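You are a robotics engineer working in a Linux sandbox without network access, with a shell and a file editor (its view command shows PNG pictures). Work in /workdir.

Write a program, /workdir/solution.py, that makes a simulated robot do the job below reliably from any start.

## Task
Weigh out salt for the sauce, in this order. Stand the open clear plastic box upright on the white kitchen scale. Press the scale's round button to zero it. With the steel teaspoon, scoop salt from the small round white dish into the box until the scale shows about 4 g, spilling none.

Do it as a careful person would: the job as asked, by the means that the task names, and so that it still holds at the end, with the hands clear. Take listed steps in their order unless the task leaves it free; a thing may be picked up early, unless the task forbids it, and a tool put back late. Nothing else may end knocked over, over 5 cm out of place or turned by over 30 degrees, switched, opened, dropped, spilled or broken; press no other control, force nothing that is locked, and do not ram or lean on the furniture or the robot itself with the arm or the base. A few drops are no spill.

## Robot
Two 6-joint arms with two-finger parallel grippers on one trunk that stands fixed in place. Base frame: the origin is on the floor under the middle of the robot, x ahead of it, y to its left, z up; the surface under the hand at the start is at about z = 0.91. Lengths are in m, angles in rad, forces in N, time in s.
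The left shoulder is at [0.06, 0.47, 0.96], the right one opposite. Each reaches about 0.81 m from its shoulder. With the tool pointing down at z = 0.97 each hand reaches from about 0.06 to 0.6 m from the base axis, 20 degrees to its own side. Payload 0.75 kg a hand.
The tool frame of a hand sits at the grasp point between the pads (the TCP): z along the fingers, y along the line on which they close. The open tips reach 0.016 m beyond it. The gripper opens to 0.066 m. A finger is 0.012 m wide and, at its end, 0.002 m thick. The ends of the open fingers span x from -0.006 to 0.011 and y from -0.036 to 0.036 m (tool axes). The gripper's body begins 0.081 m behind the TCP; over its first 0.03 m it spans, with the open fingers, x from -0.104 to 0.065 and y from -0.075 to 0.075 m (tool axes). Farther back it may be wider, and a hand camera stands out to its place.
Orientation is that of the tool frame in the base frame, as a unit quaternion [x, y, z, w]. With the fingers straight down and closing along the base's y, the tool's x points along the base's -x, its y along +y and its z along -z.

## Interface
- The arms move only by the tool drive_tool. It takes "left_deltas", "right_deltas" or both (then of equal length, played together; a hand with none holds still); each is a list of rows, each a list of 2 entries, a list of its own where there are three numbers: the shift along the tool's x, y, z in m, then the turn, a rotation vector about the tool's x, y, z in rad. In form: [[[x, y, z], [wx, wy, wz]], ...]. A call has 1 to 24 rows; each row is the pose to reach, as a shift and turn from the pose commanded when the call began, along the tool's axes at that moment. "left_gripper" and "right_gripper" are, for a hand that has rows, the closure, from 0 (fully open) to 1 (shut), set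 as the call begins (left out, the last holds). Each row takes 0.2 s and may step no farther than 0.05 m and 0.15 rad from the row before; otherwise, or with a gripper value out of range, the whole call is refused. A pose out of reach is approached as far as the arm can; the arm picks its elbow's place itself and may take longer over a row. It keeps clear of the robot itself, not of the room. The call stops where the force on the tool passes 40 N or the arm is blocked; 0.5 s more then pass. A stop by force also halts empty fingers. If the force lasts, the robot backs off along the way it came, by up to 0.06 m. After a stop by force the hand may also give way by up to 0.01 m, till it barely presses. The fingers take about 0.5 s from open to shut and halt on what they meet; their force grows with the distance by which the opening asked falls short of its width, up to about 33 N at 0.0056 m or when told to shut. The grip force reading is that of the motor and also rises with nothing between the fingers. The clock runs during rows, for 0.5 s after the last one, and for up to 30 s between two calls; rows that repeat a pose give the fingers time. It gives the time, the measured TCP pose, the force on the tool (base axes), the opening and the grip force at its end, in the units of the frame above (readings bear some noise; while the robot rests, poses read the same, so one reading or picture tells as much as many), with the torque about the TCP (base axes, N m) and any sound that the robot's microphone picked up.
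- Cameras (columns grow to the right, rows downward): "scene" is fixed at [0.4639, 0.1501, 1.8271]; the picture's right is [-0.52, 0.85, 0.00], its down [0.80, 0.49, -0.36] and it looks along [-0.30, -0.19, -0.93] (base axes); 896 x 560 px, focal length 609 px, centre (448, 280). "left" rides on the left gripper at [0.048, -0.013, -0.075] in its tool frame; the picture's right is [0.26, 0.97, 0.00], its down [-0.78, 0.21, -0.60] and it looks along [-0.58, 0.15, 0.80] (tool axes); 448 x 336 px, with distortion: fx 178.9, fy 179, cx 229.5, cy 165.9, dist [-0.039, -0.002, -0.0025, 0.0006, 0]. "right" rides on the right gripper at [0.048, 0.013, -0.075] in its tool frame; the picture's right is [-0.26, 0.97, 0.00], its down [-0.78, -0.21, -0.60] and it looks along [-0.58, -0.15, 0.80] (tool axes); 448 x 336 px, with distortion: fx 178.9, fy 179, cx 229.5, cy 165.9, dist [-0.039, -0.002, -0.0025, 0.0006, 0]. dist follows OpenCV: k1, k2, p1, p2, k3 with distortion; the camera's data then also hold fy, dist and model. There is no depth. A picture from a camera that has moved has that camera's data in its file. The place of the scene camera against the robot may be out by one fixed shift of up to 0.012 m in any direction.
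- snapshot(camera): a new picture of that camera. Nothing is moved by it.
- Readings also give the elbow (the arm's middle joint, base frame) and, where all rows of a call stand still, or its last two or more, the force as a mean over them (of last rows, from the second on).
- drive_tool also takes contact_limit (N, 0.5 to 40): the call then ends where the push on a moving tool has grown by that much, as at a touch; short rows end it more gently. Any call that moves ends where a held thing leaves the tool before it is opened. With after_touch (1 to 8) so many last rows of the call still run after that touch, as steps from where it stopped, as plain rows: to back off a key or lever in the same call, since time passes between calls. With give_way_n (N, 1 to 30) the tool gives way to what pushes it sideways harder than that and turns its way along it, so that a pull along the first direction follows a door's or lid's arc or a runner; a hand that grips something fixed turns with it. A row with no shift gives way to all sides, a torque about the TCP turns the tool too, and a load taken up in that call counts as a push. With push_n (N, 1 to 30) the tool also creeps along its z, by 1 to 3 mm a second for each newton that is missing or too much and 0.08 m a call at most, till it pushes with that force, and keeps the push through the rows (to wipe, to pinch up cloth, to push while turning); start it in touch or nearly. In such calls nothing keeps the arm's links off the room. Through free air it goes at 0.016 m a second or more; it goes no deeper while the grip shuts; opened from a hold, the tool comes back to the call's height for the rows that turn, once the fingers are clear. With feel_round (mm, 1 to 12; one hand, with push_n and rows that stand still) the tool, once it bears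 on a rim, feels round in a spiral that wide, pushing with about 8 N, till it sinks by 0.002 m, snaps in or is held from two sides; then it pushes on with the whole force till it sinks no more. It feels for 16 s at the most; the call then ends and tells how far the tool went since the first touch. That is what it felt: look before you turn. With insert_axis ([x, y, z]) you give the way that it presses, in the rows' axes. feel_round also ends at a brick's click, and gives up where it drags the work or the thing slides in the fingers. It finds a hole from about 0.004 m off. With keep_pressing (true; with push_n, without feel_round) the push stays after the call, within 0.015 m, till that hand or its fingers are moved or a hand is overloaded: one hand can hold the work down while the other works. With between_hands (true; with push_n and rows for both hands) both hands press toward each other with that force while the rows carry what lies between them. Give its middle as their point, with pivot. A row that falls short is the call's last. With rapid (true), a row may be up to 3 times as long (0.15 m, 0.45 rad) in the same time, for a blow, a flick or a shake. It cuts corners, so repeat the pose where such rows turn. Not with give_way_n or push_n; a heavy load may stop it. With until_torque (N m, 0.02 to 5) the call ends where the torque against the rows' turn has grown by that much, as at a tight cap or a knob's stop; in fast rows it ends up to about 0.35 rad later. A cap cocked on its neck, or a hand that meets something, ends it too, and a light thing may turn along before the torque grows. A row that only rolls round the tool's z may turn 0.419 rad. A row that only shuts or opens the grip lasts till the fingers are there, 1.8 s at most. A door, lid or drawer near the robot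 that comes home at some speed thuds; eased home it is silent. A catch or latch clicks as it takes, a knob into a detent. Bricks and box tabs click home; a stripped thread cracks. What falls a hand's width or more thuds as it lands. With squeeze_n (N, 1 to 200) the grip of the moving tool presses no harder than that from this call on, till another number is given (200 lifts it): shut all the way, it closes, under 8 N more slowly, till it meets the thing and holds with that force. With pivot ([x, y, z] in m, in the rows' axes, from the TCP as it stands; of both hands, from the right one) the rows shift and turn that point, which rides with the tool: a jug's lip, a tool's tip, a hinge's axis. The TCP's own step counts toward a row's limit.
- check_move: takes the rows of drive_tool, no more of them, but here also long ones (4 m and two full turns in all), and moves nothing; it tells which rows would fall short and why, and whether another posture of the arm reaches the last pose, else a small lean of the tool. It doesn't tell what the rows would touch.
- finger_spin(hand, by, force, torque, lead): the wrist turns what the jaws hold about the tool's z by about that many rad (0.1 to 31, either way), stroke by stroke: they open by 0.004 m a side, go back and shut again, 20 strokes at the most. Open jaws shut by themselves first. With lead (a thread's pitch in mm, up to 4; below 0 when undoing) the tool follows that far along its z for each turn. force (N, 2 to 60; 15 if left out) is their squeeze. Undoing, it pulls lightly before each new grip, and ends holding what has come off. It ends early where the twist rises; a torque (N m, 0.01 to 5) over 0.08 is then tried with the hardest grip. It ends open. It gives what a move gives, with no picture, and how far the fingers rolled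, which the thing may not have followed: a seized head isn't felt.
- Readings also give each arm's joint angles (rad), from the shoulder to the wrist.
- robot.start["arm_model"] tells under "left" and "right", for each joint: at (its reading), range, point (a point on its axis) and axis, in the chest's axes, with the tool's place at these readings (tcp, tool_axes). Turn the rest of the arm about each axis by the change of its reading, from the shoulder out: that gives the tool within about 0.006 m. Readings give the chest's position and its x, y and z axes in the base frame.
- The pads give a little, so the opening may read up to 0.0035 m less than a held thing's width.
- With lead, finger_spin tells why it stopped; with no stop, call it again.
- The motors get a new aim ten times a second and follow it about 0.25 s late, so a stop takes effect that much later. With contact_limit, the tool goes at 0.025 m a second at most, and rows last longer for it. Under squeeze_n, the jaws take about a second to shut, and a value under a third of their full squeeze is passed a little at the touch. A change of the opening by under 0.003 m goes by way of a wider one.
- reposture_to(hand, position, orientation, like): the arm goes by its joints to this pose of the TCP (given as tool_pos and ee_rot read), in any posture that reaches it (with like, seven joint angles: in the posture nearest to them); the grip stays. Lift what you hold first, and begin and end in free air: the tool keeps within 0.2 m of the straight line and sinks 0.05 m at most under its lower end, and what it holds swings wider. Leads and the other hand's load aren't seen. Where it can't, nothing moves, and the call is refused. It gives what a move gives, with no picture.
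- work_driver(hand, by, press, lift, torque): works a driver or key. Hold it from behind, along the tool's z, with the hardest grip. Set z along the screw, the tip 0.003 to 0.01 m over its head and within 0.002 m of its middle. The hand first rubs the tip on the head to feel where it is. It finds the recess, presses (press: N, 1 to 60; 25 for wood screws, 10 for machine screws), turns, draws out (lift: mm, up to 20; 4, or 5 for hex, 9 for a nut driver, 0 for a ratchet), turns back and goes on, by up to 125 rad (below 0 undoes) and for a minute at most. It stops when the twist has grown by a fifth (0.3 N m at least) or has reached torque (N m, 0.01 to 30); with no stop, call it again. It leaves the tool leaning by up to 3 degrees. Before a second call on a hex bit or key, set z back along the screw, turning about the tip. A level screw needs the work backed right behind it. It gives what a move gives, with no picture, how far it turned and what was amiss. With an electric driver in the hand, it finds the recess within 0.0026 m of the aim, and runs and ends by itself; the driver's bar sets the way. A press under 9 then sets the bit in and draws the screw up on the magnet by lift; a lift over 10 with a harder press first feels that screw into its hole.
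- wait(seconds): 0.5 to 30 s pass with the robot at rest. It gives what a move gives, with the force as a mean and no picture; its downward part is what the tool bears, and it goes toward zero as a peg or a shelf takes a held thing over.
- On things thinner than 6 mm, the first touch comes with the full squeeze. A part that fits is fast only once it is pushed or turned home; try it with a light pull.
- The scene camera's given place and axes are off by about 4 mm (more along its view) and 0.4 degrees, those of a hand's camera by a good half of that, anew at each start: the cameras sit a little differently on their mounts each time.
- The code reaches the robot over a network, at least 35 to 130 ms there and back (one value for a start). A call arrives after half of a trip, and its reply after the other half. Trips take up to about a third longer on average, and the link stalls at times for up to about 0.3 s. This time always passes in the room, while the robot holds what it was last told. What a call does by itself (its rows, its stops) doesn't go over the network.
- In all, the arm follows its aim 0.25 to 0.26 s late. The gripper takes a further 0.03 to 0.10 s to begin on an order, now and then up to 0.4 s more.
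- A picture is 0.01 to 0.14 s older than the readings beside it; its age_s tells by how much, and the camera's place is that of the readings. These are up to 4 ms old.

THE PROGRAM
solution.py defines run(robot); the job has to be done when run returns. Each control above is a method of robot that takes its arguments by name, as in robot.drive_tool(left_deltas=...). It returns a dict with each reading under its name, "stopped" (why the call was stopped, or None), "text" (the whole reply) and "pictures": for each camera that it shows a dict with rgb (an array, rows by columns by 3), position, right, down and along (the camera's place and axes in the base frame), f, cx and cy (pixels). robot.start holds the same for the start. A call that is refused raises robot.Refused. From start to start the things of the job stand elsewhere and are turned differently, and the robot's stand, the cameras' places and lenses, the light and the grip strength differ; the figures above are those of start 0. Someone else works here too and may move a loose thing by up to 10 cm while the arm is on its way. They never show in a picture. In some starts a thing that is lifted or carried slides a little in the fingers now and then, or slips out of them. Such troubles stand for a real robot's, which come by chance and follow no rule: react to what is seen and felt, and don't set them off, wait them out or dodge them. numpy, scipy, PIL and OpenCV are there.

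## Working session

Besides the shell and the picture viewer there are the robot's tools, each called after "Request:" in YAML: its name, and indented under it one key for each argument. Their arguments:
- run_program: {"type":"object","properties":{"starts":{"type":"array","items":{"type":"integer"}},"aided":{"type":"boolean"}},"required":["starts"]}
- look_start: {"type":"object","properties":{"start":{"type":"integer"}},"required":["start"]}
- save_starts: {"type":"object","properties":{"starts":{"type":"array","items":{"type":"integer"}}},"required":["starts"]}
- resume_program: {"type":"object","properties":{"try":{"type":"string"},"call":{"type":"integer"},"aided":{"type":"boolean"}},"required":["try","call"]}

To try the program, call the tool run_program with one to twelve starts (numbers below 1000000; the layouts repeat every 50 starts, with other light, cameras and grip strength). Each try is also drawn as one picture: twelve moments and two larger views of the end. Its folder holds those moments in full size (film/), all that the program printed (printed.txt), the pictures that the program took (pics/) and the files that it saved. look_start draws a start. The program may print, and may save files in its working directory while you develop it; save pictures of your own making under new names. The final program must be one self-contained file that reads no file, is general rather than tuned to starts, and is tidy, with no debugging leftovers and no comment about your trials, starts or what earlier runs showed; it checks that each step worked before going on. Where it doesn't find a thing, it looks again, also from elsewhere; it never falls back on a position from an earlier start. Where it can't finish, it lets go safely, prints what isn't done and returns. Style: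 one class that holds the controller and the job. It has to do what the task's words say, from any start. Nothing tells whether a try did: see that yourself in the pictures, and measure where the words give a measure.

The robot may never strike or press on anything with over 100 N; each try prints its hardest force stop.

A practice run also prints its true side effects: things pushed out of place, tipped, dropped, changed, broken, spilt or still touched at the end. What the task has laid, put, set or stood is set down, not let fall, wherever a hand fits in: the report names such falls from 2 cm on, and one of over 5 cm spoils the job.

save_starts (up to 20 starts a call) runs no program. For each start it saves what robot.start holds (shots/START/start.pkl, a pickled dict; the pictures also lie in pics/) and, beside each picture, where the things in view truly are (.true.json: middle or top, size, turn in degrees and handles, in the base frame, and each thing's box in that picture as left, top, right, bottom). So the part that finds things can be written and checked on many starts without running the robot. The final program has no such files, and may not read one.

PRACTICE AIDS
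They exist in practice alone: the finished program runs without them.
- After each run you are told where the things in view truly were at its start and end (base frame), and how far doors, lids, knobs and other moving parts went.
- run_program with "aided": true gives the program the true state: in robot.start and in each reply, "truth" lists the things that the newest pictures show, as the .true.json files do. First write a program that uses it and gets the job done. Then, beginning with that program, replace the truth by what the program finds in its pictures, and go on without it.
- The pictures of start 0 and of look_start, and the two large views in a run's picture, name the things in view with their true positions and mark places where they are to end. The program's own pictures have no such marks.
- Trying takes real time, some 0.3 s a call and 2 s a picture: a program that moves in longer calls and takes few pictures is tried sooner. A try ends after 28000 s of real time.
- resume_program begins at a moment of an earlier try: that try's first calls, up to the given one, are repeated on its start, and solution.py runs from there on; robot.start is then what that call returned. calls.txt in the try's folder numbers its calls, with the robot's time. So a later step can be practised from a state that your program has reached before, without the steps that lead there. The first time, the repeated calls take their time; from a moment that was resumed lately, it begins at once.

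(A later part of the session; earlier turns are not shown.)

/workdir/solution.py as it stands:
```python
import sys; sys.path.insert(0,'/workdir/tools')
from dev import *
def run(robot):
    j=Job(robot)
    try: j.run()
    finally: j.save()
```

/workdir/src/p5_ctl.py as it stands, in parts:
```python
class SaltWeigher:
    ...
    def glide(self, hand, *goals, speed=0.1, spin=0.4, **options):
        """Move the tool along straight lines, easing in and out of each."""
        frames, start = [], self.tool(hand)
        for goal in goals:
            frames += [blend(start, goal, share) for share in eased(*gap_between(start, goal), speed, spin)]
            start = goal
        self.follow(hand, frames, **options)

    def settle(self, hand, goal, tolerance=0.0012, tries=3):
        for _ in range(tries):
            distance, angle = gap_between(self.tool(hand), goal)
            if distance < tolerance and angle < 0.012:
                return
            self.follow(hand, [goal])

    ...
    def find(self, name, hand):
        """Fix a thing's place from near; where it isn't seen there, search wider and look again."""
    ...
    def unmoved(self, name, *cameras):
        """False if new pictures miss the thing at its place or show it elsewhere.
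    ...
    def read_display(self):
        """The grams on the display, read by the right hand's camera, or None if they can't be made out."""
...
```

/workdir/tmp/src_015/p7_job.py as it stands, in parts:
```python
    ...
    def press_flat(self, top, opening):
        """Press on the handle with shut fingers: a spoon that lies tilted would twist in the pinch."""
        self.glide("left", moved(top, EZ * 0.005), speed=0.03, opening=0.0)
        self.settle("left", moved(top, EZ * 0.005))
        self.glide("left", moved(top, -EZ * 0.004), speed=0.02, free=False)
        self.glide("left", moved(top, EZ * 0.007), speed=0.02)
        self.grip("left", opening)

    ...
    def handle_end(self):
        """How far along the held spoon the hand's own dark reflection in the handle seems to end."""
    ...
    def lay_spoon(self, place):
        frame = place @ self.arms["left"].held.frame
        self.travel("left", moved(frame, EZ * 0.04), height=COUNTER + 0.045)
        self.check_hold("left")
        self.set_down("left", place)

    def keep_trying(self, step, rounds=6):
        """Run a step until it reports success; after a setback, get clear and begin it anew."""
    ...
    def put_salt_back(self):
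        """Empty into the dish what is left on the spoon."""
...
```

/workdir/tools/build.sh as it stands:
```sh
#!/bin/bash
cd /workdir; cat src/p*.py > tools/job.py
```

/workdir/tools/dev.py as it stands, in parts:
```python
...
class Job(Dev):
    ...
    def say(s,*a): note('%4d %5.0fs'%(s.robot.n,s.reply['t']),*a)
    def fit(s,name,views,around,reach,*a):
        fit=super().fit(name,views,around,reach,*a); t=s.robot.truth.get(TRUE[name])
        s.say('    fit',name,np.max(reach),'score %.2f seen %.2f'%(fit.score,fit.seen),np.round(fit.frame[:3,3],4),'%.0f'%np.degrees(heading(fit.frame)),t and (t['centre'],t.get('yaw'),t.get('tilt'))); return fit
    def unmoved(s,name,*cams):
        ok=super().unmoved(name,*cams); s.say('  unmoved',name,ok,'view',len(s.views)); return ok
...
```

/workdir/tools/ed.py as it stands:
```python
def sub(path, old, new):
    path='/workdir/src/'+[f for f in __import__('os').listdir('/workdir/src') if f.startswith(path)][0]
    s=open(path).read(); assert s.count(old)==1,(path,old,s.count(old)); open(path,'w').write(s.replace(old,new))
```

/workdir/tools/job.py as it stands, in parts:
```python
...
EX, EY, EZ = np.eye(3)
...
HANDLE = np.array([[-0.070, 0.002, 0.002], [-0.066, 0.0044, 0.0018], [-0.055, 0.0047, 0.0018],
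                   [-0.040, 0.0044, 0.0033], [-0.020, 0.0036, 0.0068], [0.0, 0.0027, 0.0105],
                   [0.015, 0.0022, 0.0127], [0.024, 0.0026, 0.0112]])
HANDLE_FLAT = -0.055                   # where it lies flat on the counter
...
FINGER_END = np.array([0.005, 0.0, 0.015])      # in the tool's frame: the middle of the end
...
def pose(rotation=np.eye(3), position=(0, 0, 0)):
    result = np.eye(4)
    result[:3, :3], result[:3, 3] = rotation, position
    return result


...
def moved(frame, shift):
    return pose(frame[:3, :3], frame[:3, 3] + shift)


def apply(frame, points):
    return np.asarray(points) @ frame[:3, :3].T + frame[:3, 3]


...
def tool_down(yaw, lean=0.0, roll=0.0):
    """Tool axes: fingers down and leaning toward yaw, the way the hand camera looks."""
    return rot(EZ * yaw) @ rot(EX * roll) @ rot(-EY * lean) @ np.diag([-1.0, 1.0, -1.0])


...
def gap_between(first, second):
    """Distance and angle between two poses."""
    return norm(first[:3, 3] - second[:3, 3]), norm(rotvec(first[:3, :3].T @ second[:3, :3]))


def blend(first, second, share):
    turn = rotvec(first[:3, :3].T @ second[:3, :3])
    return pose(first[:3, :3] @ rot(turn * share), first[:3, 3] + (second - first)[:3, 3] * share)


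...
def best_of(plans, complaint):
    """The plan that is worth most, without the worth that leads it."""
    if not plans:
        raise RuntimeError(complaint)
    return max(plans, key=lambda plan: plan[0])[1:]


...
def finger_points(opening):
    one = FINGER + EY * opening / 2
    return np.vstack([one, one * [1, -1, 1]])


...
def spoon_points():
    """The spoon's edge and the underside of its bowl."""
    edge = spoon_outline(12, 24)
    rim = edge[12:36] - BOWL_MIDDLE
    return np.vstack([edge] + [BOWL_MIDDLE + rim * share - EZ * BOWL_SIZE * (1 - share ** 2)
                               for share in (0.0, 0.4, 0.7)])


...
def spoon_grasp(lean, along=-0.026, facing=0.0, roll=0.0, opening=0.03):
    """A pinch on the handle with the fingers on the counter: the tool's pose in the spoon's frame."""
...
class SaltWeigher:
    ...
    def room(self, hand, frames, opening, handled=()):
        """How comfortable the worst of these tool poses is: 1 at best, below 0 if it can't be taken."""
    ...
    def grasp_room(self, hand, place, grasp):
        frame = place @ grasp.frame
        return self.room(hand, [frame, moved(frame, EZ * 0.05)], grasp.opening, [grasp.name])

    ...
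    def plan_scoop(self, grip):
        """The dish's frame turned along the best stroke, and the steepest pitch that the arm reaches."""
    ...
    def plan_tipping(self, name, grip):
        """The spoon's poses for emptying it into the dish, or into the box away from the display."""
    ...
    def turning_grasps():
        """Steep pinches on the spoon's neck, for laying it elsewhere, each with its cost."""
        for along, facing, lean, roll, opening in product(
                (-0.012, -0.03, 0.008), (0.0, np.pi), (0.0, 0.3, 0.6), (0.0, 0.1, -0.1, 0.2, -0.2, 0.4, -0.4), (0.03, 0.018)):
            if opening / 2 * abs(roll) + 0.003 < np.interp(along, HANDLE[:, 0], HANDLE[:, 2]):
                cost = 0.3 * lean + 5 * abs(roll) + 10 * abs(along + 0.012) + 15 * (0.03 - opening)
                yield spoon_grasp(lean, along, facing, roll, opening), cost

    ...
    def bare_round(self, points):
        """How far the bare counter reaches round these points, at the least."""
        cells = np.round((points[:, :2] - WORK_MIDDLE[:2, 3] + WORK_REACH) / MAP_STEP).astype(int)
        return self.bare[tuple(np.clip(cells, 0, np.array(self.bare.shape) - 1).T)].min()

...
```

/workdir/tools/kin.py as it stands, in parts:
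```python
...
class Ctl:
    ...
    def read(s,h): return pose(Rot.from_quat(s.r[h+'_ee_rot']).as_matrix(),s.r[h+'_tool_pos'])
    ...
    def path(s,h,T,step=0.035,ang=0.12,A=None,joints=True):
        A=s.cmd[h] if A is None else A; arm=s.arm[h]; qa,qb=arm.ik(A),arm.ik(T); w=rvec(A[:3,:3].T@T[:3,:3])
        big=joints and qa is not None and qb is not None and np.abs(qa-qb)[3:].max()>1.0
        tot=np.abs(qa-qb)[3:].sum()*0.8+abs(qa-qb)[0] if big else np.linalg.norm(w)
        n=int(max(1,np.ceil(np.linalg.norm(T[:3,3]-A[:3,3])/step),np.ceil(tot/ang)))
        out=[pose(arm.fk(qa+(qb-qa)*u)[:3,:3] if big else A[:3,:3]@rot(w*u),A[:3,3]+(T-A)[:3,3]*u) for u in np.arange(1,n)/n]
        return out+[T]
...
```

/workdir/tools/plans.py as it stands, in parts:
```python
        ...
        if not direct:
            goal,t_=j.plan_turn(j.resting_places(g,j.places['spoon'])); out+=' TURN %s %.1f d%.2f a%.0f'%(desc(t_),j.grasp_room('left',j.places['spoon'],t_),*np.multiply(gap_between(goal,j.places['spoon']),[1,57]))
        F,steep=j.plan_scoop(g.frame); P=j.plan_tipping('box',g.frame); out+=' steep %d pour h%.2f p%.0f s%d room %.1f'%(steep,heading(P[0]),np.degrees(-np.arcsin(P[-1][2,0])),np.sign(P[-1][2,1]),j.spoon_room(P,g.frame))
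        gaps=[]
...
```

```bash
cd /workdir && python3 - <<'EOF'
import sys; sys.path.insert(0,'tools')
from ed import sub
sub('p5','(here.seen < 0.25 or here.score > 0.4)','(here.seen < 0.25 or here.score > self.models[name].least - 0.08)')
# pressing pose
sub('p3','''    """A pinch on the handle with the fingers on the counter: the tool's pose in the spoon's frame."""
    axes = tool_down(facing, lean, roll)
    place = [along, 0.0, 0.0] - axes @ FINGER_END
    place[2] = -(finger_points(opening) @ axes[2]).min()
    return Record(name="spoon", frame=pose(axes, place), opening=opening, points=spoon_points(),
                  height=np.interp(along, HANDLE[:, 0], HANDLE[:, 2]))
''','''    """A pinch on the handle, and a press on its flat end: the tool's poses in the spoon's frame."""
    def on_counter(x, gap):
        place = EX * x - axes @ FINGER_END
        return pose(axes, [*place[:2], -(finger_points(gap) @ axes[2]).min()])

    axes = tool_down(facing, lean, roll)
    return Record(name="spoon", frame=on_counter(along, opening), press=on_counter(HANDLE_FLAT, 0.0),
                  opening=opening, points=spoon_points())
''')
sub('p3','def spoon_grasp(lean, along=-0.026,','def spoon_grasp(lean, along=HANDLE_PINCH,')
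sub('p0','HANDLE_FLAT = -0.055                   # where it lies flat on the counter\n','HANDLE_FLAT = -0.055                   # where it lies flat on the counter\nHANDLE_PINCH = -0.026                  # where it is best held\n')
sub('p7','''            self.press_flat(moved(frame, EZ * grasp.height), grasp.opening)
''','''            self.press_flat(grasp)
''')
sub('p7','''    def press_flat(self, top, opening):
        """Press on the handle with shut fingers: a spoon that lies tilted would twist in the pinch."""
        self.glide("left", moved(top, EZ * 0.005), speed=0.03, opening=0.0)
        self.settle("left", moved(top, EZ * 0.005))
        self.glide("left", moved(top, -EZ * 0.004), speed=0.02, free=False)
        self.glide("left", moved(top, EZ * 0.007), speed=0.02)
        self.grip("left", opening)
''','''    def press_flat(self, grasp):
        """Press on the handle's end with shut fingers: a spoon that lies tilted would twist in the pinch."""
        place = self.places["spoon"]
        end = place @ grasp.press
        if self.end_is_free(place) and self.room("left", [end, moved(end, EZ * 0.02)], 0.0, ["spoon"]) > 0:
            self.glide("left", moved(end, EZ * 0.02), moved(end, EZ * 0.007), speed=0.04, opening=0.0)
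            self.settle("left", moved(end, EZ * 0.007))
            self.glide("left", moved(end, -EZ * 0.002), speed=0.02, free=False)
            self.glide("left", moved(end, EZ * 0.014), speed=0.02)
            self.glide("left", moved(place @ grasp.frame, EZ * 0.018), speed=0.03, opening=grasp.opening)
''')
sub('p6','''    def resting_places(self, grasp, near):''','''    def end_is_free(self, place):
        """Whether the end of the spoon's handle lies on the bare counter."""
        return self.bare_round(apply(place, HANDLE[:3])) > 0.004

    def resting_places(self, grasp, near):''')
sub('p7','goal = None if self.bare_round(apply(place, HANDLE[:3])) > 0.004 else','goal = None if self.end_is_free(place) else')
# in-hand estimate
sub('p7','0.002]), 0.021, 0.007, step))','0.002]), 0.024, 0.007, step))')
sub('p7','pose(position=[-0.062, 0.0, 0.002])','pose(position=[-0.065, 0.0, 0.002])')
sub('p7','''        dip = (self.handle_end() - grasp.end - 0.0008) / HANDLE_LEVER
        slide = (gap - grasp.width) / HANDLE_TAPER if abs(gap - grasp.width) > 0.00015 else 0.0
        if gap < EDGEWISE_GAP or abs(dip) > 0.22 or abs(slide) > 0.009:
            raise RuntimeError("the spoon has shifted in the fingers")
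        pinch = apply(grasp.frame, FINGER_END)
        self.spoon_grip = pose(position=pinch - EX * slide) @ pose(rot(-EY * dip)) @ moved(grasp.frame, -pinch)
''','''        slide = (gap - grasp.width) / HANDLE_TAPER if abs(gap - grasp.width) > 0.00015 else 0.0
        dip = (self.handle_end() - grasp.end - 0.0008 - slide) / HANDLE_LEVER
        pinch = apply(grasp.frame, FINGER_END)
        if gap > EDGEWISE_GAP and abs(dip) < 0.4:
            self.spoon_grip = pose(rot(-EY * dip), pinch - EX * slide) @ moved(grasp.frame, -pinch)
        if gap < EDGEWISE_GAP or abs(dip) > 0.26 or abs(slide) > 0.015:
            self.spoon_ready = False
            raise RuntimeError("the spoon has shifted in the fingers")
''')
# planning
sub('p6','''    def dosing_grasps(self):
        """Leaning grasps with which the spoon reaches into both the dish and the box, with their worth."""
        grasps = []
        for lean in (45, 49, 40):
            grip = spoon_grasp(np.radians(lean)).frame
            try:
                self.plan_tipping("box", grip)
                self.plan_tipping("dish", grip)
                grasps.append((0.05 * self.plan_scoop(grip)[1] - 0.02 * abs(lean - 45), lean))
            except RuntimeError:
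                pass
        return [(worth - 20 * (0.03 - opening), spoon_grasp(np.radians(lean), opening=opening))
                for worth, lean in grasps for opening in (0.03, 0.02)]
''','''    def dosing_pitch(self, grip):
        """The scoop's steepest pitch with this grip, or 0 unless it serves both the dish and the box."""
        try:
            self.plan_tipping("box", grip)
            self.plan_tipping("dish", grip)
            return self.plan_scoop(grip)[1]
        except RuntimeError:
            return 0

    def dosing_grasps(self):
        """Leaning grasps with which the spoon reaches into both the dish and the box, with their worth."""
        pitches = {lean: self.dosing_pitch(spoon_grasp(np.radians(lean)).frame) for lean in (45, 49, 40)}
        return [(0.05 * pitch - 0.02 * abs(lean - 45) - 20 * (0.03 - opening),
                 spoon_grasp(np.radians(lean), opening=opening))
                for lean, pitch in pitches.items() if pitch for opening in (0.03, 0.02)]
''')
sub('p6','''        """Steep pinches on the spoon's neck, for laying it elsewhere, each with its cost."""
        for along, facing, lean, roll, opening in product(
                (-0.012, -0.03, 0.008), (0.0, np.pi), (0.0, 0.3, 0.6), (0.0, 0.1, -0.1, 0.2, -0.2, 0.4, -0.4), (0.03, 0.018)):
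            if opening / 2 * abs(roll) + 0.003 < np.interp(along, HANDLE[:, 0], HANDLE[:, 2]):
                cost = 0.3 * lean + 5 * abs(roll) + 10 * abs(along + 0.012) + 15 * (0.03 - opening)
                yield spoon_grasp(lean, along, facing, roll, opening), cost

    def plan_turn(self, goals):
        """Of the goals, each with its worth, the best to which the spoon can be moved, and the grasp."""
        starts = [(self.grasp_room("left", self.places["spoon"], grasp), cost, grasp)
                  for grasp, cost in self.turning_grasps()]
''','''        """Steep pinches on the spoon, for laying it elsewhere, each with its cost."""
        for along, facing, lean, roll, opening in product(
                (HANDLE_PINCH, -0.012, 0.008), (0.0, np.pi), (0.0, 0.3, 0.6),
                (0.0, 0.1, -0.1, 0.2, -0.2, 0.4, -0.4), (0.03, 0.018)):
            if opening / 2 * abs(roll) + 0.003 < np.interp(along, HANDLE[:, 0], HANDLE[:, 2]):
                cost = 0.3 * lean + 5 * abs(roll) + 25 * (along - HANDLE_PINCH) + 15 * (0.03 - opening)
                yield spoon_grasp(lean, along, facing, roll, opening), cost

    def plan_turn(self, place, goals):
        """Of the goals, each with its worth, the best to which one grasp moves the spoon, and that grasp."""
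        starts = [(self.grasp_room("left", place, grasp), cost, grasp) for grasp, cost in self.turning_grasps()]
''')
sub('p6','''    def resting_place(self, grasp, near):
''','''    def stopover(self, place, grasp):
        """A resting place for this grasp that another grasp links with the given place, and that other."""
        return self.plan_turn(place, self.resting_places(grasp, place))

    def resting_place(self, grasp, near):
''')
sub('p7','goal, grasp = self.plan_turn(self.resting_places(best_of(grasps, "")[0], place))','goal, grasp = self.stopover(place, *best_of(grasps, ""))')
sub('p7','''        if self.spoon_ready:
            self.spoon_ready = False       # after any setback on the way, it is grasped anew
            depth''','''        if self.arms["left"].held and self.spoon_ready and self.dosing_pitch(self.spoon_grip):
            depth''')
sub('p7','''        else:
            self.find("dish", "left")
            self.keep_trying(self.fetch_spoon, 8)
        self.spoon_ready = True
        return False
''','''        else:
            self.spoon_ready = False
            self.find("dish", "left")
            self.keep_trying(self.fetch_spoon, 8)
            self.spoon_ready = True
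        return False
''')
sub('p7','''        if self.arms["left"].held and self.spoon_loaded:
            poses = self.plan_tipping("dish", self.spoon_grip)
''','''        held = self.arms["left"].held
        if held and self.spoon_loaded:
            if not self.dosing_pitch(self.spoon_grip):
                self.spoon_grip = blend(self.spoon_grip, held.frame, 0.5)
            poses = self.plan_tipping("dish", self.spoon_grip)
''')
sub('p7','''            self.lay_spoon(home if direct else self.resting_place(held, home))
        self.find("spoon", "left")
        distance, angle = gap_between(self.places["spoon"], home)
        if distance < 0.025 and angle < 0.26:
            return True
        goal, grasp = self.plan_turn([(0.0, home)])
''','''            self.lay_spoon(home if direct else self.stopover(home, held)[0])
        self.find("spoon", "left")
        distance, angle = gap_between(self.places["spoon"], home)
        if distance < 0.025 and angle < 0.26:
            return True
        stopover, _ = self.stopover(home, spoon_grasp(np.pi / 4))
        goal, grasp = self.plan_turn(self.places["spoon"], [(1.5, home), (0.0, stopover)])
''')
sub('p7','''        if not self.unmoved("box", "scene"):
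            self.put_salt_back()
''','''        if not self.box_is_seated():
            self.put_salt_back()
''')
sub('p7','''    def keep_box_seated(self):
        if not self.unmoved("box", "scene"):
''','''    def box_is_seated(self):
        """Whether the box is seen where it was stood and, once the scale is zeroed, weighs on it."""
        return self.unmoved("box", "scene") and (not self.zeroed or (self.read_display() or 0) > -5)

    def keep_box_seated(self):
        if not self.box_is_seated():
''')
EOF
grep -n "keep_box_seated" -A3 src/p7_job.py | head -12
```

```text
145:    def keep_box_seated(self):
146-        if not self.box_is_seated():
147-            self.keep_trying(self.move_box)
148-        return True
--
152:        self.keep_box_seated()
153-        axes = self.places["scale"][:3, :3] @ tool_down(0.5, 0.1)
154-        frame = pose(axes, apply(self.places["scale"], BUTTON) - axes @ FINGER_END)
155-        self.travel("right", moved(frame, EZ * 0.03), height=COUNTER + 0.05, opening=0.0)
--
259:        self.keep_box_seated()
260-        missing = TARGET_GRAMS - self.grams()
```

```bash
cd /workdir && python3 - <<'EOF'
import sys; sys.path.insert(0,'tools')
from ed import sub
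sub('p7','''        stopover, _ = self.stopover(home, spoon_grasp(np.pi / 4))
        goal, grasp = self.plan_turn(self.places["spoon"], [(1.5, home), (0.0, stopover)])
''','''        try:
            goal, grasp = self.plan_turn(self.places["spoon"], [(0.0, home)])
        except RuntimeError:
            stopover, _ = self.stopover(home, spoon_grasp(np.pi / 4))
            goal, grasp = self.plan_turn(self.places["spoon"], [(0.0, stopover)])
''')
s=open('tools/plans.py').read()
s=s.replace("j.plan_turn(j.resting_places(g,j.places['spoon']))","j.stopover(j.places['spoon'],g)")
s=s.replace("        F,steep=","        P_=j.places['spoon']; gg=g if direct else t_; out+=' press %d/%.1f'%(j.end_is_free(P_),j.room('left',[P_@gg.press,moved(P_@gg.press,EZ*.02)],0.,['spoon']))\n        F,steep=")
open('tools/plans.py','w').write(s)
s=open('tools/dev.py').read()
s=s.replace("""    def fit(s,name,views,around,reach,*a):
        fit=super().fit(name,views,around,reach,*a); t=""","""    def fits(s,name,views,around,reach,*a):
        fits=super().fits(name,views,around,reach,*a); fit=fits[0]; t=""").replace("t.get('tilt'))); return fit\n","t.get('tilt'))); return fits\n")
open('tools/dev.py','w').write(s)
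EOF
tools/build.sh; time timeout 550 python3 tools/plans.py 1 | cut -c1-150
```

```text
 0 w0.9 box 1.0 G3 al-26 ln40 rl0 op30 press 1/0.1 steep 40 pour h-1.25 p32 s-1 room 1.0 arms 43 64 28 4s
 1 w0.8 box 1.0 G3 al-26 ln45 rl0 op30 press 0/0.3 steep 40 pour h-1.40 p32 s-1 room 0.8 arms 55 77 37 3s
 2 w0.9 box 1.0 G3 al-26 ln45 rl0 op30 press 1/1.0 steep 40 pour h-1.40 p32 s-1 room 0.8 arms 55 76 37 3s
 3 w0.9 box 1.0 G3 al-26 ln45 rl0 op30 TURN al-26 ln-34 rl-9 op18 1.0 d0.13 a48 press 1/1.0 steep 40 pour h-0.98 p25 s-1 room 1.0 arms 32 37 27 4s
 4 w0.8 box 1.0 G3 al-26 ln45 rl0 op30 press 0/1.0 steep 40 pour h-1.40 p32 s-1 room 0.8 arms 55 77 37 4s
 5 w0.9 box 1.0 G3 al-26 ln40 rl0 op30 press 1/1.0 steep 40 pour h-1.25 p32 s-1 room 1.0 arms 43 64 28 3s
 6 w0.8 box 1.0 G3 al-26 ln45 rl0 op30 TURN al-26 ln-34 rl0 op18 0.7 d0.12 a112 press 1/0.8 steep 40 pour h-1.40 p32 s-1 room 0.8 arms 55 77 37 4s
 7 w0.8 box 0.9 G3 al-26 ln40 rl0 op30 press 1/0.6 steep 40 pour h-1.35 p32 s-1 room 1.0 arms 46 70 32 3s
 8 w0.8 box 1.0 G3 al-26 ln45 rl0 op30 TURN al-26 ln-17 rl0 op30 1.0 d0.06 a153 press 1/0.5 steep 40 pour h-1.04 p32 s-1 room 1.0 arms 39 44 21 4s
 9 w0.8 box 1.0 G3 al-26 ln40 rl0 op30 press 1/0.5 steep 40 pour h-1.25 p32 s-1 room 1.0 arms 43 64 28 3s
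10 w0.8 box 1.0 G3 al-26 ln40 rl0 op30 press 1/-0.6 steep 40 pour h-1.25 p32 s-1 room 1.0 arms 43 64 28 3s
11 w0.9 box 1.0 G3 al-26 ln40 rl0 op30 press 1/-0.1 steep 40 pour h-1.25 p32 s-1 room 1.0 arms 43 64 28 3s
12 w1.0 box 1.0 G3 al-26 ln45 rl0 op30 TURN al-26 ln0 rl0 op30 1.0 d0.06 a46 press 1/1.0 steep 40 pour h-1.40 p32 s-1 room 0.8 arms 55 77 37 4s
13 w0.9 box 1.0 G3 al-26 ln45 rl0 op30 press 1/1.0 steep 40 pour h-1.14 p32 s-1 room 1.0 arms 45 58 26 3s
14 w0.9 box 1.0 G3 al-26 ln40 rl0 op30 press 1/0.8 steep 40 pour h-1.25 p32 s-1 room 1.0 arms 43 64 28 3s
15 w0.9 box 1.0 G3 al-26 ln45 rl0 op30 press 1/1.0 steep 40 pour h-1.14 p32 s-1 room 0.9 arms 45 58 26 3s
16 w0.8 box 1.0 G3 al-26 ln45 rl0 op30 TURN al-26 ln-34 rl0 op18 0.7 d0.11 a85 press 1/0.9 steep 40 pour h-1.35 p32 s-1 room 1.0 arms 53 73 34 5s
17 w1.0 box 1.0 G3 al-26 ln49 rl0 op30 press 1/1.0 steep 40 pour h-1.23 p25 s-1 room 0.8 arms 70 75 45 3s
18 w0.8 box 1.0 G3 al-26 ln45 rl0 op30 TURN al-26 ln0 rl0 op30 1.0 d0.02 a128 press 1/1.0 steep 40 pour h-0.98 p25 s-1 room 1.0 arms 32 37 27 5s
19 w0.9 box 1.0 G3 al-26 ln45 rl0 op30 press 0/1.0 steep 40 pour h-1.40 p32 s-1 room 0.8 arms 55 77 37 3s
20 w0.8 box 1.0 G3 al-26 ln45 rl0 op30 TURN al-26 ln0 rl0 op30 1.0 d0.03 a43 press 1/1.0 steep 40 pour h-1.35 p32 s-1 room 1.0 arms 54 73 35 4s
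21 w1.0 box 1.0 G3 al-26 ln45 rl0 op30 press 1/1.0 steep 40 pour h-1.28 p32 s-1 room 1.0 arms 51 69 32 3s
22 w0.9 box 1.0 G3 al-26 ln45 rl0 op30 press 1/1.0 steep 40 pour h-1.35 p32 s-1 room 1.0 arms 53 73 35 4s
23 w0.8 box 1.0 G3 al-26 ln45 rl0 op30 TURN al-26 ln0 rl0 op30 1.0 d0.05 a24 press 1/1.0 steep 40 pour h-1.40 p32 s-1 room 0.9 arms 55 77 37 6s
24 w0.9 box 1.0 G3 al-26 ln45 rl0 op30 press 1/1.0 steep 40 pour h-1.14 p32 s-1 room 0.9 arms 45 58 26 3s
25 w0.8 box 1.0 G3 al-26 ln45 rl0 op30 press 1/1.0 steep 40 pour h-1.08 p25 s-1 room 1.0 arms 45 50 33 3s
26 w0.8 box 1.0 G3 al-26 ln40 rl0 op30 press 1/-0.7 steep 40 pour h-1.13 p32 s-1 room 1.0 arms 38 49 24 5s
27 w0.8 box 1.0 G3 al-26 ln40 rl0 op30 press 1/0.6 steep 40 pour h-1.25 p32 s-1 room 1.0 arms 43 64 28 5s
28 w0.8 box 1.0 G3 al-26 ln45 rl0 op30 TURN al-26 ln0 rl0 op30 1.0 d0.04 a109 press 1/1.0 steep 40 pour h-1.14 p32 s-1 room 1.0 arms 45 58 25 7s
29 w0.9 box 1.0 G3 al-26 ln45 rl0 op30 TURN al-26 ln0 rl0 op30 1.0 d0.06 a87 press 1/1.0 steep 40 pour h-0.98 p25 s-1 room 1.0 arms 32 37 27 4s
30 w1.0 box 1.0 G3 al-26 ln45 rl0 op30 TURN al-26 ln0 rl0 op30 1.0 d0.05 a170 press 1/1.0 steep 40 pour h-1.40 p32 s-1 room 0.9 arms 55 77 37 4s
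31 w0.9 box 1.0 G3 al-26 ln45 rl0 op30 press 1/1.0 steep 40 pour h-1.08 p25 s-1 room 1.0 arms 45 50 33 3s
32 w0.9 box 1.0 G3 al-26 ln40 rl0 op30 press 1/0.4 steep 40 pour h-1.25 p32 s-1 room 1.0 arms 43 64 28 4s
33 w0.9 box 1.0 G3 al-26 ln45 rl0 op30 press 1/0.9 steep 40 pour h-1.40 p32 s-1 room 0.9 arms 55 77 37 4s
34 w0.8 box 1.0 G3 al-26 ln45 rl0 op30 press 1/1.0 steep 40 pour h-1.40 p32 s-1 room 0.9 arms 55 77 37 3s
real	2m14.791s
user	1m58.291s
sys	0m4.206s
```

```bash
cd /workdir && python3 - <<'EOF'
import sys; sys.path.insert(0,'tools')
from ed import sub
sub('p3','''    """A pinch on the handle, and a press on its flat end: the tool's poses in the spoon's frame."""
    def on_counter(x, gap):
        place = EX * x - axes @ FINGER_END
        return pose(axes, [*place[:2], -(finger_points(gap) @ axes[2]).min()])

    axes = tool_down(facing, lean, roll)
    return Record(name="spoon", frame=on_counter(along, opening), press=on_counter(HANDLE_FLAT, 0.0),
                  opening=opening, points=spoon_points())
''','''    """A pinch on the handle with the fingers on the counter: the tool's pose in the spoon's frame."""
    frame = fingers_at(tool_down(facing, lean, roll), [along, 0.0, 0.0], opening)
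    return Record(name="spoon", frame=frame, opening=opening, points=spoon_points())
''')
sub('p3','def spoon_grasp(','''def fingers_at(axes, point, opening):
    """The tool's pose with the fingers' end over a point, reaching down to its height."""
    place = point - axes @ FINGER_END
    return pose(axes, [*place[:2], point[2] - (finger_points(opening) @ axes[2]).min()])


def spoon_grasp(''')
sub('p0','HANDLE_FLAT = -0.055                   # where it lies flat on the counter\n','')
sub('p7','''        place = self.places["spoon"]
        end = place @ grasp.press
        if self.end_is_free(place) and self.room("left", [end, moved(end, EZ * 0.02)], 0.0, ["spoon"]) > 0:
            self.glide("left", moved(end, EZ * 0.02), moved(end, EZ * 0.007), speed=0.04, opening=0.0)
            self.settle("left", moved(end, EZ * 0.007))
            self.glide("left", moved(end, -EZ * 0.002), speed=0.02, free=False)
            self.glide("left", moved(end, EZ * 0.014), speed=0.02)
            self.glide("left", moved(place @ grasp.frame, EZ * 0.018), speed=0.03, opening=grasp.opening)
''','''        place = self.places["spoon"]
        for x, _, height in HANDLE[2:5] if self.end_is_free(place) else ():
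            top = place @ fingers_at(grasp.frame[:3, :3], [x, 0.0, height], 0.0)
            if self.room("left", [top, moved(top, EZ * 0.02)], 0.0, ["spoon"]) > 0:
                self.glide("left", moved(top, EZ * 0.018), moved(top, EZ * 0.005), speed=0.04, opening=0.0)
                self.settle("left", moved(top, EZ * 0.005))
                self.glide("left", moved(top, -EZ * 0.004), speed=0.02, free=False)
                self.glide("left", moved(top, EZ * 0.012), speed=0.02)
                self.glide("left", moved(place @ grasp.frame, EZ * 0.018), speed=0.03, opening=grasp.opening)
                return
''')
s=open('tools/plans.py').read()
import re
s=re.sub(r"        P_=j.places.*\n","",s)
open('tools/plans.py','w').write(s)
EOF
tools/build.sh; cat tools/dry.py | head -40; timeout 400 python3 tools/dry.py 3 2>&1 | tail -8
```

```text
import sys,pickle,os,runpy,copy; sys.path.insert(0,'/workdir/tools')
import dev
from dev import *
class Fake:
    class Refused(Exception): pass
    def __init__(s,i):
        s.start=pickle.load(open(f'/workdir/shots/{i}/start.pkl','rb')); s.j=None
        import json; th={}
        for c in ['scene','left','right']:
            for t in json.load(open(f'/workdir/shots/{i}/pics/000_{c}.true.json'))['things']: th.setdefault(t['name'],t)
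        s.th=list(th.values())
    def rep(s):
        r=dict(s.j.reply); r['stopped']=None; r['pictures']={}; r['truth']=[]; r['text']='click'; return r
    def drive_tool(s,**k):
        r=s.rep()
        for h in HANDS:
            if h+'_deltas' in k:
                a=s.j.arms[h]; last=np.eye(4)
                for d,w in k[h+'_deltas']:
                    T=pose(rot(w),d); g=gap_between(last,T); assert g[0]<=.05 and g[1]<=.15; last=T
                T=a.command@last; q=inverse(a,T)
                if q is not None: T=forward(a,q+a.lag.mean(0))
                r[h+'_tool_pos']=T[:3,3].tolist(); r[h+'_ee_rot']=Rotation.from_matrix(T[:3,:3]).as_quat().tolist()
                if h+'_gripper' in k: r[h+'_finger_gap']=max(.0065,.066*(1-k[h+'_gripper']))
        return r
    def wait(s,**k): return s.rep()
    def snapshot(s,camera):
        p=dict(s.start['pictures'][camera])
        if camera!='scene':
            T=s.j.read_pose(camera)@s.j.arms[camera].mount; p.update(position=T[:3,3],right=T[:3,0],down=T[:3,1],along=T[:3,2])
        return dict(pictures={camera:p},truth=[],text='')
f=Fake(int(sys.argv[1])); init=Dev.__init__
import plans
def init2(s,*a,**k):
    init(s,*a,**k); f.j=s; s.locate=lambda v:False; s.robot.truth.update({t["name"]:t for t in f.th}); s.save=lambda:None
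    m=plans.make(int(sys.argv[1])); G=iter([80,0,0,2,2,2,2,2,2,2,2,2,2,2,3,3,3,3,4,4,4,4,4])
    def survey(): s.places=m.places; s.bare=m.bare; [s.park(h) for h in HANDS]; return True
    s.survey=survey; s.fit=lambda n,v,a,*r:Record(frame=a,lead=1,score=1,seen=1); J.read_grams=lambda *a:next(G)
Dev.__init__=init2; pickle.dump=lambda *a:None
os.makedirs('/workdir/tmp/dry',exist_ok=True); os.chdir('/workdir/tmp/dry'); os.system('rm -f *')
The scale shows 4 g.
```

```bash
cd /workdir && du -sh runs; df -h . | tail -1
```

```text
4.4G	runs
/dev/vda        252G  6.0G   76G   8% /
```

Request:
run_program:
  starts: [25,8,3,10,16,19,26,28]
  aided: true

```text
start 25: the program did not end by itself; ended at 443 s after 235 calls; force stops 0; side effects: teaspoon is still touched; picture: runs/016_start25/film.png
truly, at the start (base frame, m): food box middle [0.446, -0.266, 0.94], turned 149.0 degrees; kitchen scale pan top [0.468, -0.08, 0.928], turned -90.0 degrees; kitchen scale tare button middle [0.364, -0.135, 0.929], slid to -0.0 (shut 0.0, open 0.002); teaspoon middle [0.306, 0.169, 0.917], turned -92.0 degrees; salt dish middle [0.49, 0.081, 0.933], turned -11.0 degrees; kitchen scale middle [0.45, -0.08, 0.919], turned -90.0 degrees; tap spout middle [0.75, 0.525, 1.182], turned to 0.0 degrees (shut 0.0, open 60.0); top sink unit drawer middle [0.525, -0.13, 0.788], slid to 0.0 (shut 0.0, open 0.475)
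truly, at the end (base frame, m): food box middle [0.465, -0.078, 0.958], turned 91.0 degrees; kitchen scale pan top [0.468, -0.08, 0.928], turned -90.0 degrees; kitchen scale tare button middle [0.364, -0.135, 0.929], slid to -0.0 (shut 0.0, open 0.002); teaspoon middle [0.468, 0.098, 1.053], turned -43.0 degrees; salt dish middle [0.49, 0.081, 0.933], turned -11.0 degrees; kitchen scale middle [0.45, -0.08, 0.919], turned -90.0 degrees; lid middle [0.75, 0.1, 0.919], turned -90.0 degrees; top sink unit drawer middle [0.525, -0.13, 0.788], slid to 0.0 (shut 0.0, open 0.475); sponge middle [0.798, -0.02, 0.926]; dish brush middle [0.698, -0.18, 0.93], turned -85.0 degrees; washing-up liquid middle [0.808, -0.16, 1.022], turned -90.0 degrees
truly, parts that move: kitchen scale tare button slides from 0 (shut) to 2 (open) mm: -0 at the start, -0 to 1.9 on the way, -0 at the end; tap spout turns from 0 (shut) to 60 (open) degrees: 0 at the start, 0 to 0 on the way, 0 at the end; top sink unit drawer slides from 0 (shut) to 475 (open) mm: 0 at the start, 0 to 0 on the way, 0 at the end; tap lever turns from 0 (shut) to 40 (open) degrees: 0 at the start, 0 to 0 on the way, 0 at the end
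Trying again: the spoon can't be emptied into the box
Trying again: the spoon doesn't reach into the dish

start 8: the program ran to its end; ended at 776 s after 399 calls; force stops 0; side effects: none; picture: runs/016_start8/film.png
truly, at the start (base frame, m): food box middle [0.484, -0.222, 0.94], turned 178.0 degrees; kitchen scale pan top [0.468, -0.03, 0.928], turned -90.0 degrees; kitchen scale tare button middle [0.364, -0.085, 0.929], slid to -0.0 (shut 0.0, open 0.002); teaspoon middle [0.55, 0.167, 0.917], turned 114.0 degrees; salt dish middle [0.366, 0.192, 0.933], turned 92.0 degrees; kitchen scale middle [0.45, -0.03, 0.919], turned -90.0 degrees
truly, at the end (base frame, m): food box middle [0.466, -0.032, 0.958], turned 90.0 degrees; kitchen scale pan top [0.468, -0.03, 0.928], turned -90.0 degrees; kitchen scale tare button middle [0.364, -0.085, 0.929], slid to -0.0 (shut 0.0, open 0.002); teaspoon middle [0.551, 0.166, 0.917], turned 114.0 degrees; salt dish middle [0.366, 0.192, 0.933], turned 92.0 degrees
truly, parts that move: kitchen scale tare button slides from 0 (shut) to 2 (open) mm: -0 at the start, -0 to 1.8 on the way, -0 at the end; top sink unit drawer slides from 0 (shut) to 475 (open) mm: 0 at the start, 0 to 0 on the way, 0 at the end; tap lever turns from 0 (shut) to 40 (open) degrees: 0 at the start, 0 to 0 on the way, 0 at the end; second sink unit drawer slides from 0 (shut) to 475 (open) mm: 0 at the start, 0 to 0 on the way, 0 at the end
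Trying again: the spoon has shifted in the fingers
The scale shows 4 g.

start 3: the program ran to its end; ended at 552 s after 277 calls; force stops 0; side effects: none; picture: runs/016_start3/film.png
truly, at the start (base frame, m): food box middle [0.57, -0.244, 0.94], turned 130.0 degrees; kitchen scale pan top [0.518, -0.03, 0.928], turned -90.0 degrees; kitchen scale tare button middle [0.414, -0.085, 0.929], slid to -0.0 (shut 0.0, open 0.002); teaspoon middle [0.619, 0.24, 0.917], turned 76.0 degrees; salt dish middle [0.52, 0.12, 0.933], turned 80.0 degrees; kitchen scale middle [0.5, -0.03, 0.919], turned -90.0 degrees
truly, at the end (base frame, m): food box middle [0.518, -0.029, 0.958], turned 91.0 degrees; kitchen scale pan top [0.518, -0.03, 0.928], turned -90.0 degrees; kitchen scale tare button middle [0.414, -0.085, 0.929], slid to -0.0 (shut 0.0, open 0.002); teaspoon middle [0.591, 0.149, 0.917], turned 79.0 degrees; salt dish middle [0.514, 0.12, 0.933], turned 82.0 degrees
truly, parts that move: kitchen scale tare button slides from 0 (shut) to 2 (open) mm: -0 at the start, -0 to 1.6 on the way, -0 at the end; top sink unit drawer slides from 0 (shut) to 475 (open) mm: 0 at the start, 0 to 0 on the way, 0 at the end; tap lever turns from 0 (shut) to 40 (open) degrees: 0 at the start, 0 to 0 on the way, 0 at the end; tap spout turns from 0 (shut) to 60 (open) degrees: 0 at the start, 0 to 0 on the way, 0 at the end
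Trying again: the spoon was moved
The scale shows 4 g.

start 10: the program ran to its end; ended at 691 s after 356 calls; force stops 0; side effects: none; picture: runs/016_start10/film.png
truly, at the start (base frame, m): food box middle [0.346, -0.278, 0.94], turned -154.0 degrees; kitchen scale pan top [0.418, -0.03, 0.928], turned -90.0 degrees; kitchen scale tare button middle [0.314, -0.085, 0.929], slid to -0.0 (shut 0.0, open 0.002); teaspoon middle [0.419, 0.22, 0.917], turned 70.0 degrees; salt dish middle [0.272, 0.142, 0.933], turned 93.0 degrees; kitchen scale middle [0.4, -0.03, 0.919], turned -90.0 degrees; top sink unit drawer middle [0.475, -0.08, 0.788], slid to 0.0 (shut 0.0, open 0.475); dish brush middle [0.648, -0.13, 0.93], turned -85.0 degrees
truly, at the end (base frame, m): food box middle [0.417, -0.029, 0.958], turned -91.0 degrees; kitchen scale pan top [0.418, -0.03, 0.928], turned -90.0 degrees; kitchen scale tare button middle [0.314, -0.085, 0.929], slid to -0.0 (shut 0.0, open 0.002); teaspoon middle [0.417, 0.213, 0.917], turned 70.0 degrees; salt dish middle [0.272, 0.142, 0.933], turned 94.0 degrees
truly, parts that move: kitchen scale tare button slides from 0 (shut) to 2 (open) mm: -0 at the start, -0 to 1.4 on the way, -0 at the end; top sink unit drawer slides from 0 (shut) to 475 (open) mm: 0 at the start, 0 to 0 on the way, 0 at the end; tap spout turns from 0 (shut) to 60 (open) degrees: 0 at the start, 0 to 0 on the way, 0 at the end; tap lever turns from 0 (shut) to 40 (open) degrees: 0 at the start, 0 to 0 on the way, 0 at the end; second sink unit drawer slides from 0 (shut) to 475 (open) mm: 0 at the start, 0 to 0 on the way, 0 at the end
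Trying again: the left arm was stopped: stopped in row 9 (left hand): the held thing left the tool; the commanded pose is now the measured one
Trying again: the spoon isn't between the fingers
Trying again: the spoon was moved
The scale shows 4 g.

start 16: the program ran to its end; ended at 312 s after 152 calls; force stops 0; side effects: none; picture: runs/016_start16/film.png
truly, at the start (base frame, m): food box middle [0.437, -0.243, 0.94], turned 158.0 degrees; kitchen scale pan top [0.418, 0.02, 0.928], turned -90.0 degrees; kitchen scale tare button middle [0.314, -0.035, 0.929], slid to -0.0 (shut 0.0, open 0.002); teaspoon middle [0.442, 0.299, 0.917], turned -180.0 degrees; salt dish middle [0.479, 0.213, 0.933], turned -68.0 degrees; kitchen scale middle [0.4, 0.02, 0.919], turned -90.0 degrees; top sink unit drawer middle [0.475, -0.03, 0.788], slid to 0.0 (shut 0.0, open 0.475); dish brush middle [0.648, -0.08, 0.93], turned -85.0 degrees
truly, at the end (base frame, m): food box middle [0.42, 0.022, 0.958], turned 90.0 degrees; kitchen scale pan top [0.418, 0.02, 0.928], turned -90.0 degrees; kitchen scale tare button middle [0.314, -0.035, 0.929], slid to -0.0 (shut 0.0, open 0.002); teaspoon middle [0.359, 0.262, 0.917], turned -179.0 degrees; salt dish middle [0.479, 0.213, 0.933], turned -68.0 degrees
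truly, parts that move: kitchen scale tare button slides from 0 (shut) to 2 (open) mm: -0 at the start, -0 to 1.3 on the way, -0 at the end; top sink unit drawer slides from 0 (shut) to 475 (open) mm: 0 at the start, 0 to 0 on the way, 0 at the end; tap lever turns from 0 (shut) to 40 (open) degrees: 0 at the start, 0 to 0 on the way, 0 at the end; tap spout turns from 0 (shut) to 60 (open) degrees: 0 at the start, 0 to 0 on the way, 0 at the end
Trying again: the spoon was moved
Trying again: no grasp moves the spoon to where it is needed
Trying again: no grasp moves the spoon to where it is needed
Trying again: no grasp moves the spoon to where it is needed
Trying again: no grasp moves the spoon to where it is needed
Trying again: no grasp moves the spoon to where it is needed
Trying again: no grasp moves the spoon to where it is needed
Trying again: no grasp moves the spoon to where it is needed
Not done (no grasp moves the spoon to where it is needed): weighing out the salt

start 19: the program ran to its end; ended at 536 s after 264 calls; force stops 0; side effects: none; picture: runs/016_start19/film.png
truly, at the start (base frame, m): food box middle [0.367, -0.247, 0.94], turned 119.0 degrees; kitchen scale pan top [0.418, -0.03, 0.928], turned -90.0 degrees; kitchen scale tare button middle [0.314, -0.085, 0.929], slid to -0.0 (shut 0.0, open 0.002); teaspoon middle [0.298, 0.228, 0.917], turned 5.0 degrees; salt dish middle [0.47, 0.126, 0.933], turned -178.0 degrees; kitchen scale middle [0.4, -0.03, 0.919], turned -90.0 degrees; top sink unit drawer middle [0.475, -0.08, 0.788], slid to 0.0 (shut 0.0, open 0.475); dish brush middle [0.648, -0.13, 0.93], turned -85.0 degrees
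truly, at the end (base frame, m): food box middle [0.418, -0.028, 0.958], turned 89.0 degrees; kitchen scale pan top [0.418, -0.03, 0.928], turned -90.0 degrees; kitchen scale tare button middle [0.314, -0.085, 0.929], slid to -0.0 (shut 0.0, open 0.002); teaspoon middle [0.299, 0.227, 0.917], turned 5.0 degrees; salt dish middle [0.47, 0.126, 0.933], turned -178.0 degrees
truly, parts that move: kitchen scale tare button slides from 0 (shut) to 2 (open) mm: -0 at the start, -0 to 2 on the way, -0 at the end; top sink unit drawer slides from 0 (shut) to 475 (open) mm: 0 at the start, 0 to 0 on the way, 0 at the end; tap lever turns from 0 (shut) to 40 (open) degrees: 0 at the start, 0 to 0 on the way, 0 at the end; tap spout turns from 0 (shut) to 60 (open) degrees: 0 at the start, 0 to 0 on the way, 0 at the end
Trying again: the spoon was moved
The scale shows 4 g.

start 26: the program ran to its end; ended at 734 s after 391 calls; force stops 1, the hardest at 40 N; side effects: none; picture: runs/016_start26/film.png
truly, at the start (base frame, m): food box middle [0.501, -0.243, 0.94], turned -160.0 degrees; kitchen scale pan top [0.468, 0.02, 0.928], turned -90.0 degrees; kitchen scale tare button middle [0.364, -0.035, 0.929], slid to -0.0 (shut 0.0, open 0.002); teaspoon middle [0.495, 0.298, 0.917], turned 37.0 degrees; salt dish middle [0.319, 0.197, 0.933], turned -81.0 degrees; kitchen scale middle [0.45, 0.02, 0.919], turned -90.0 degrees; top sink unit drawer middle [0.525, -0.03, 0.788], slid to 0.0 (shut 0.0, open 0.475)
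truly, at the end (base frame, m): food box middle [0.468, 0.022, 0.958], turned -90.0 degrees; kitchen scale pan top [0.468, 0.02, 0.928], turned -90.0 degrees; kitchen scale tare button middle [0.364, -0.035, 0.929], slid to -0.0 (shut 0.0, open 0.002); teaspoon middle [0.416, 0.272, 0.917], turned 38.0 degrees; salt dish middle [0.319, 0.197, 0.933], turned -81.0 degrees
truly, parts that move: kitchen scale tare button slides from 0 (shut) to 2 (open) mm: -0 at the start, -0 to 1.7 on the way, -0 at the end; top sink unit drawer slides from 0 (shut) to 475 (open) mm: 0 at the start, 0 to 0 on the way, 0 at the end; tap lever turns from 0 (shut) to 40 (open) degrees: 0 at the start, 0 to 0 on the way, 0 at the end; tap spout turns from 0 (shut) to 60 (open) degrees: 0 at the start, 0 to 0 on the way, 0 at the end; second sink unit drawer slides from 0 (shut) to 475 (open) mm: 0 at the start, 0 to 0 on the way, 0 at the end
Trying again: the spoon was moved
Trying again: the left arm was stopped: stopped in row 19 (left hand): the force on the tool passed its limit at 40 N (the readings are from after the stop); the commanded pose is now the measured one
The scale shows 4 g.

start 28: the program ran to its end; ended at 683 s after 343 calls; force stops 0; side effects: none; picture: runs/016_start28/film.png
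truly, at the start (base frame, m): food box middle [0.48, -0.29, 0.94], turned 172.0 degrees; kitchen scale pan top [0.418, -0.08, 0.928], turned -90.0 degrees; kitchen scale tare button middle [0.314, -0.135, 0.929], slid to -0.0 (shut 0.0, open 0.002); teaspoon middle [0.507, 0.172, 0.917], turned 38.0 degrees; salt dish middle [0.349, 0.082, 0.933], turned -25.0 degrees; kitchen scale middle [0.4, -0.08, 0.919], turned -90.0 degrees; top sink unit drawer middle [0.475, -0.13, 0.788], slid to 0.0 (shut 0.0, open 0.475)
truly, at the end (base frame, m): food box middle [0.415, -0.078, 0.958], turned 91.0 degrees; kitchen scale pan top [0.418, -0.08, 0.928], turned -90.0 degrees; kitchen scale tare button middle [0.314, -0.135, 0.929], slid to -0.0 (shut 0.0, open 0.002); teaspoon middle [0.499, 0.169, 0.917], turned 38.0 degrees; salt dish middle [0.349, 0.082, 0.933], turned -25.0 degrees; tap spout middle [0.7, 0.525, 1.182], turned to 0.0 degrees (shut 0.0, open 60.0)
truly, parts that move: kitchen scale tare button slides from 0 (shut) to 2 (open) mm: -0 at the start, -0 to 2 on the way, -0 at the end; top sink unit drawer slides from 0 (shut) to 475 (open) mm: 0 at the start, 0 to 0 on the way, 0 at the end; tap spout turns from 0 (shut) to 60 (open) degrees: 0 at the start, 0 to 0 on the way, 0 at the end; tap lever turns from 0 (shut) to 40 (open) degrees: 0 at the start, 0 to 0 on the way, 0 at the end
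Trying again: the left arm was stopped: stopped in row 7 (left hand): the held thing left the tool; the commanded pose is now the measured one
Trying again: the spoon isn't between the fingers
The scale shows 4 g.
```

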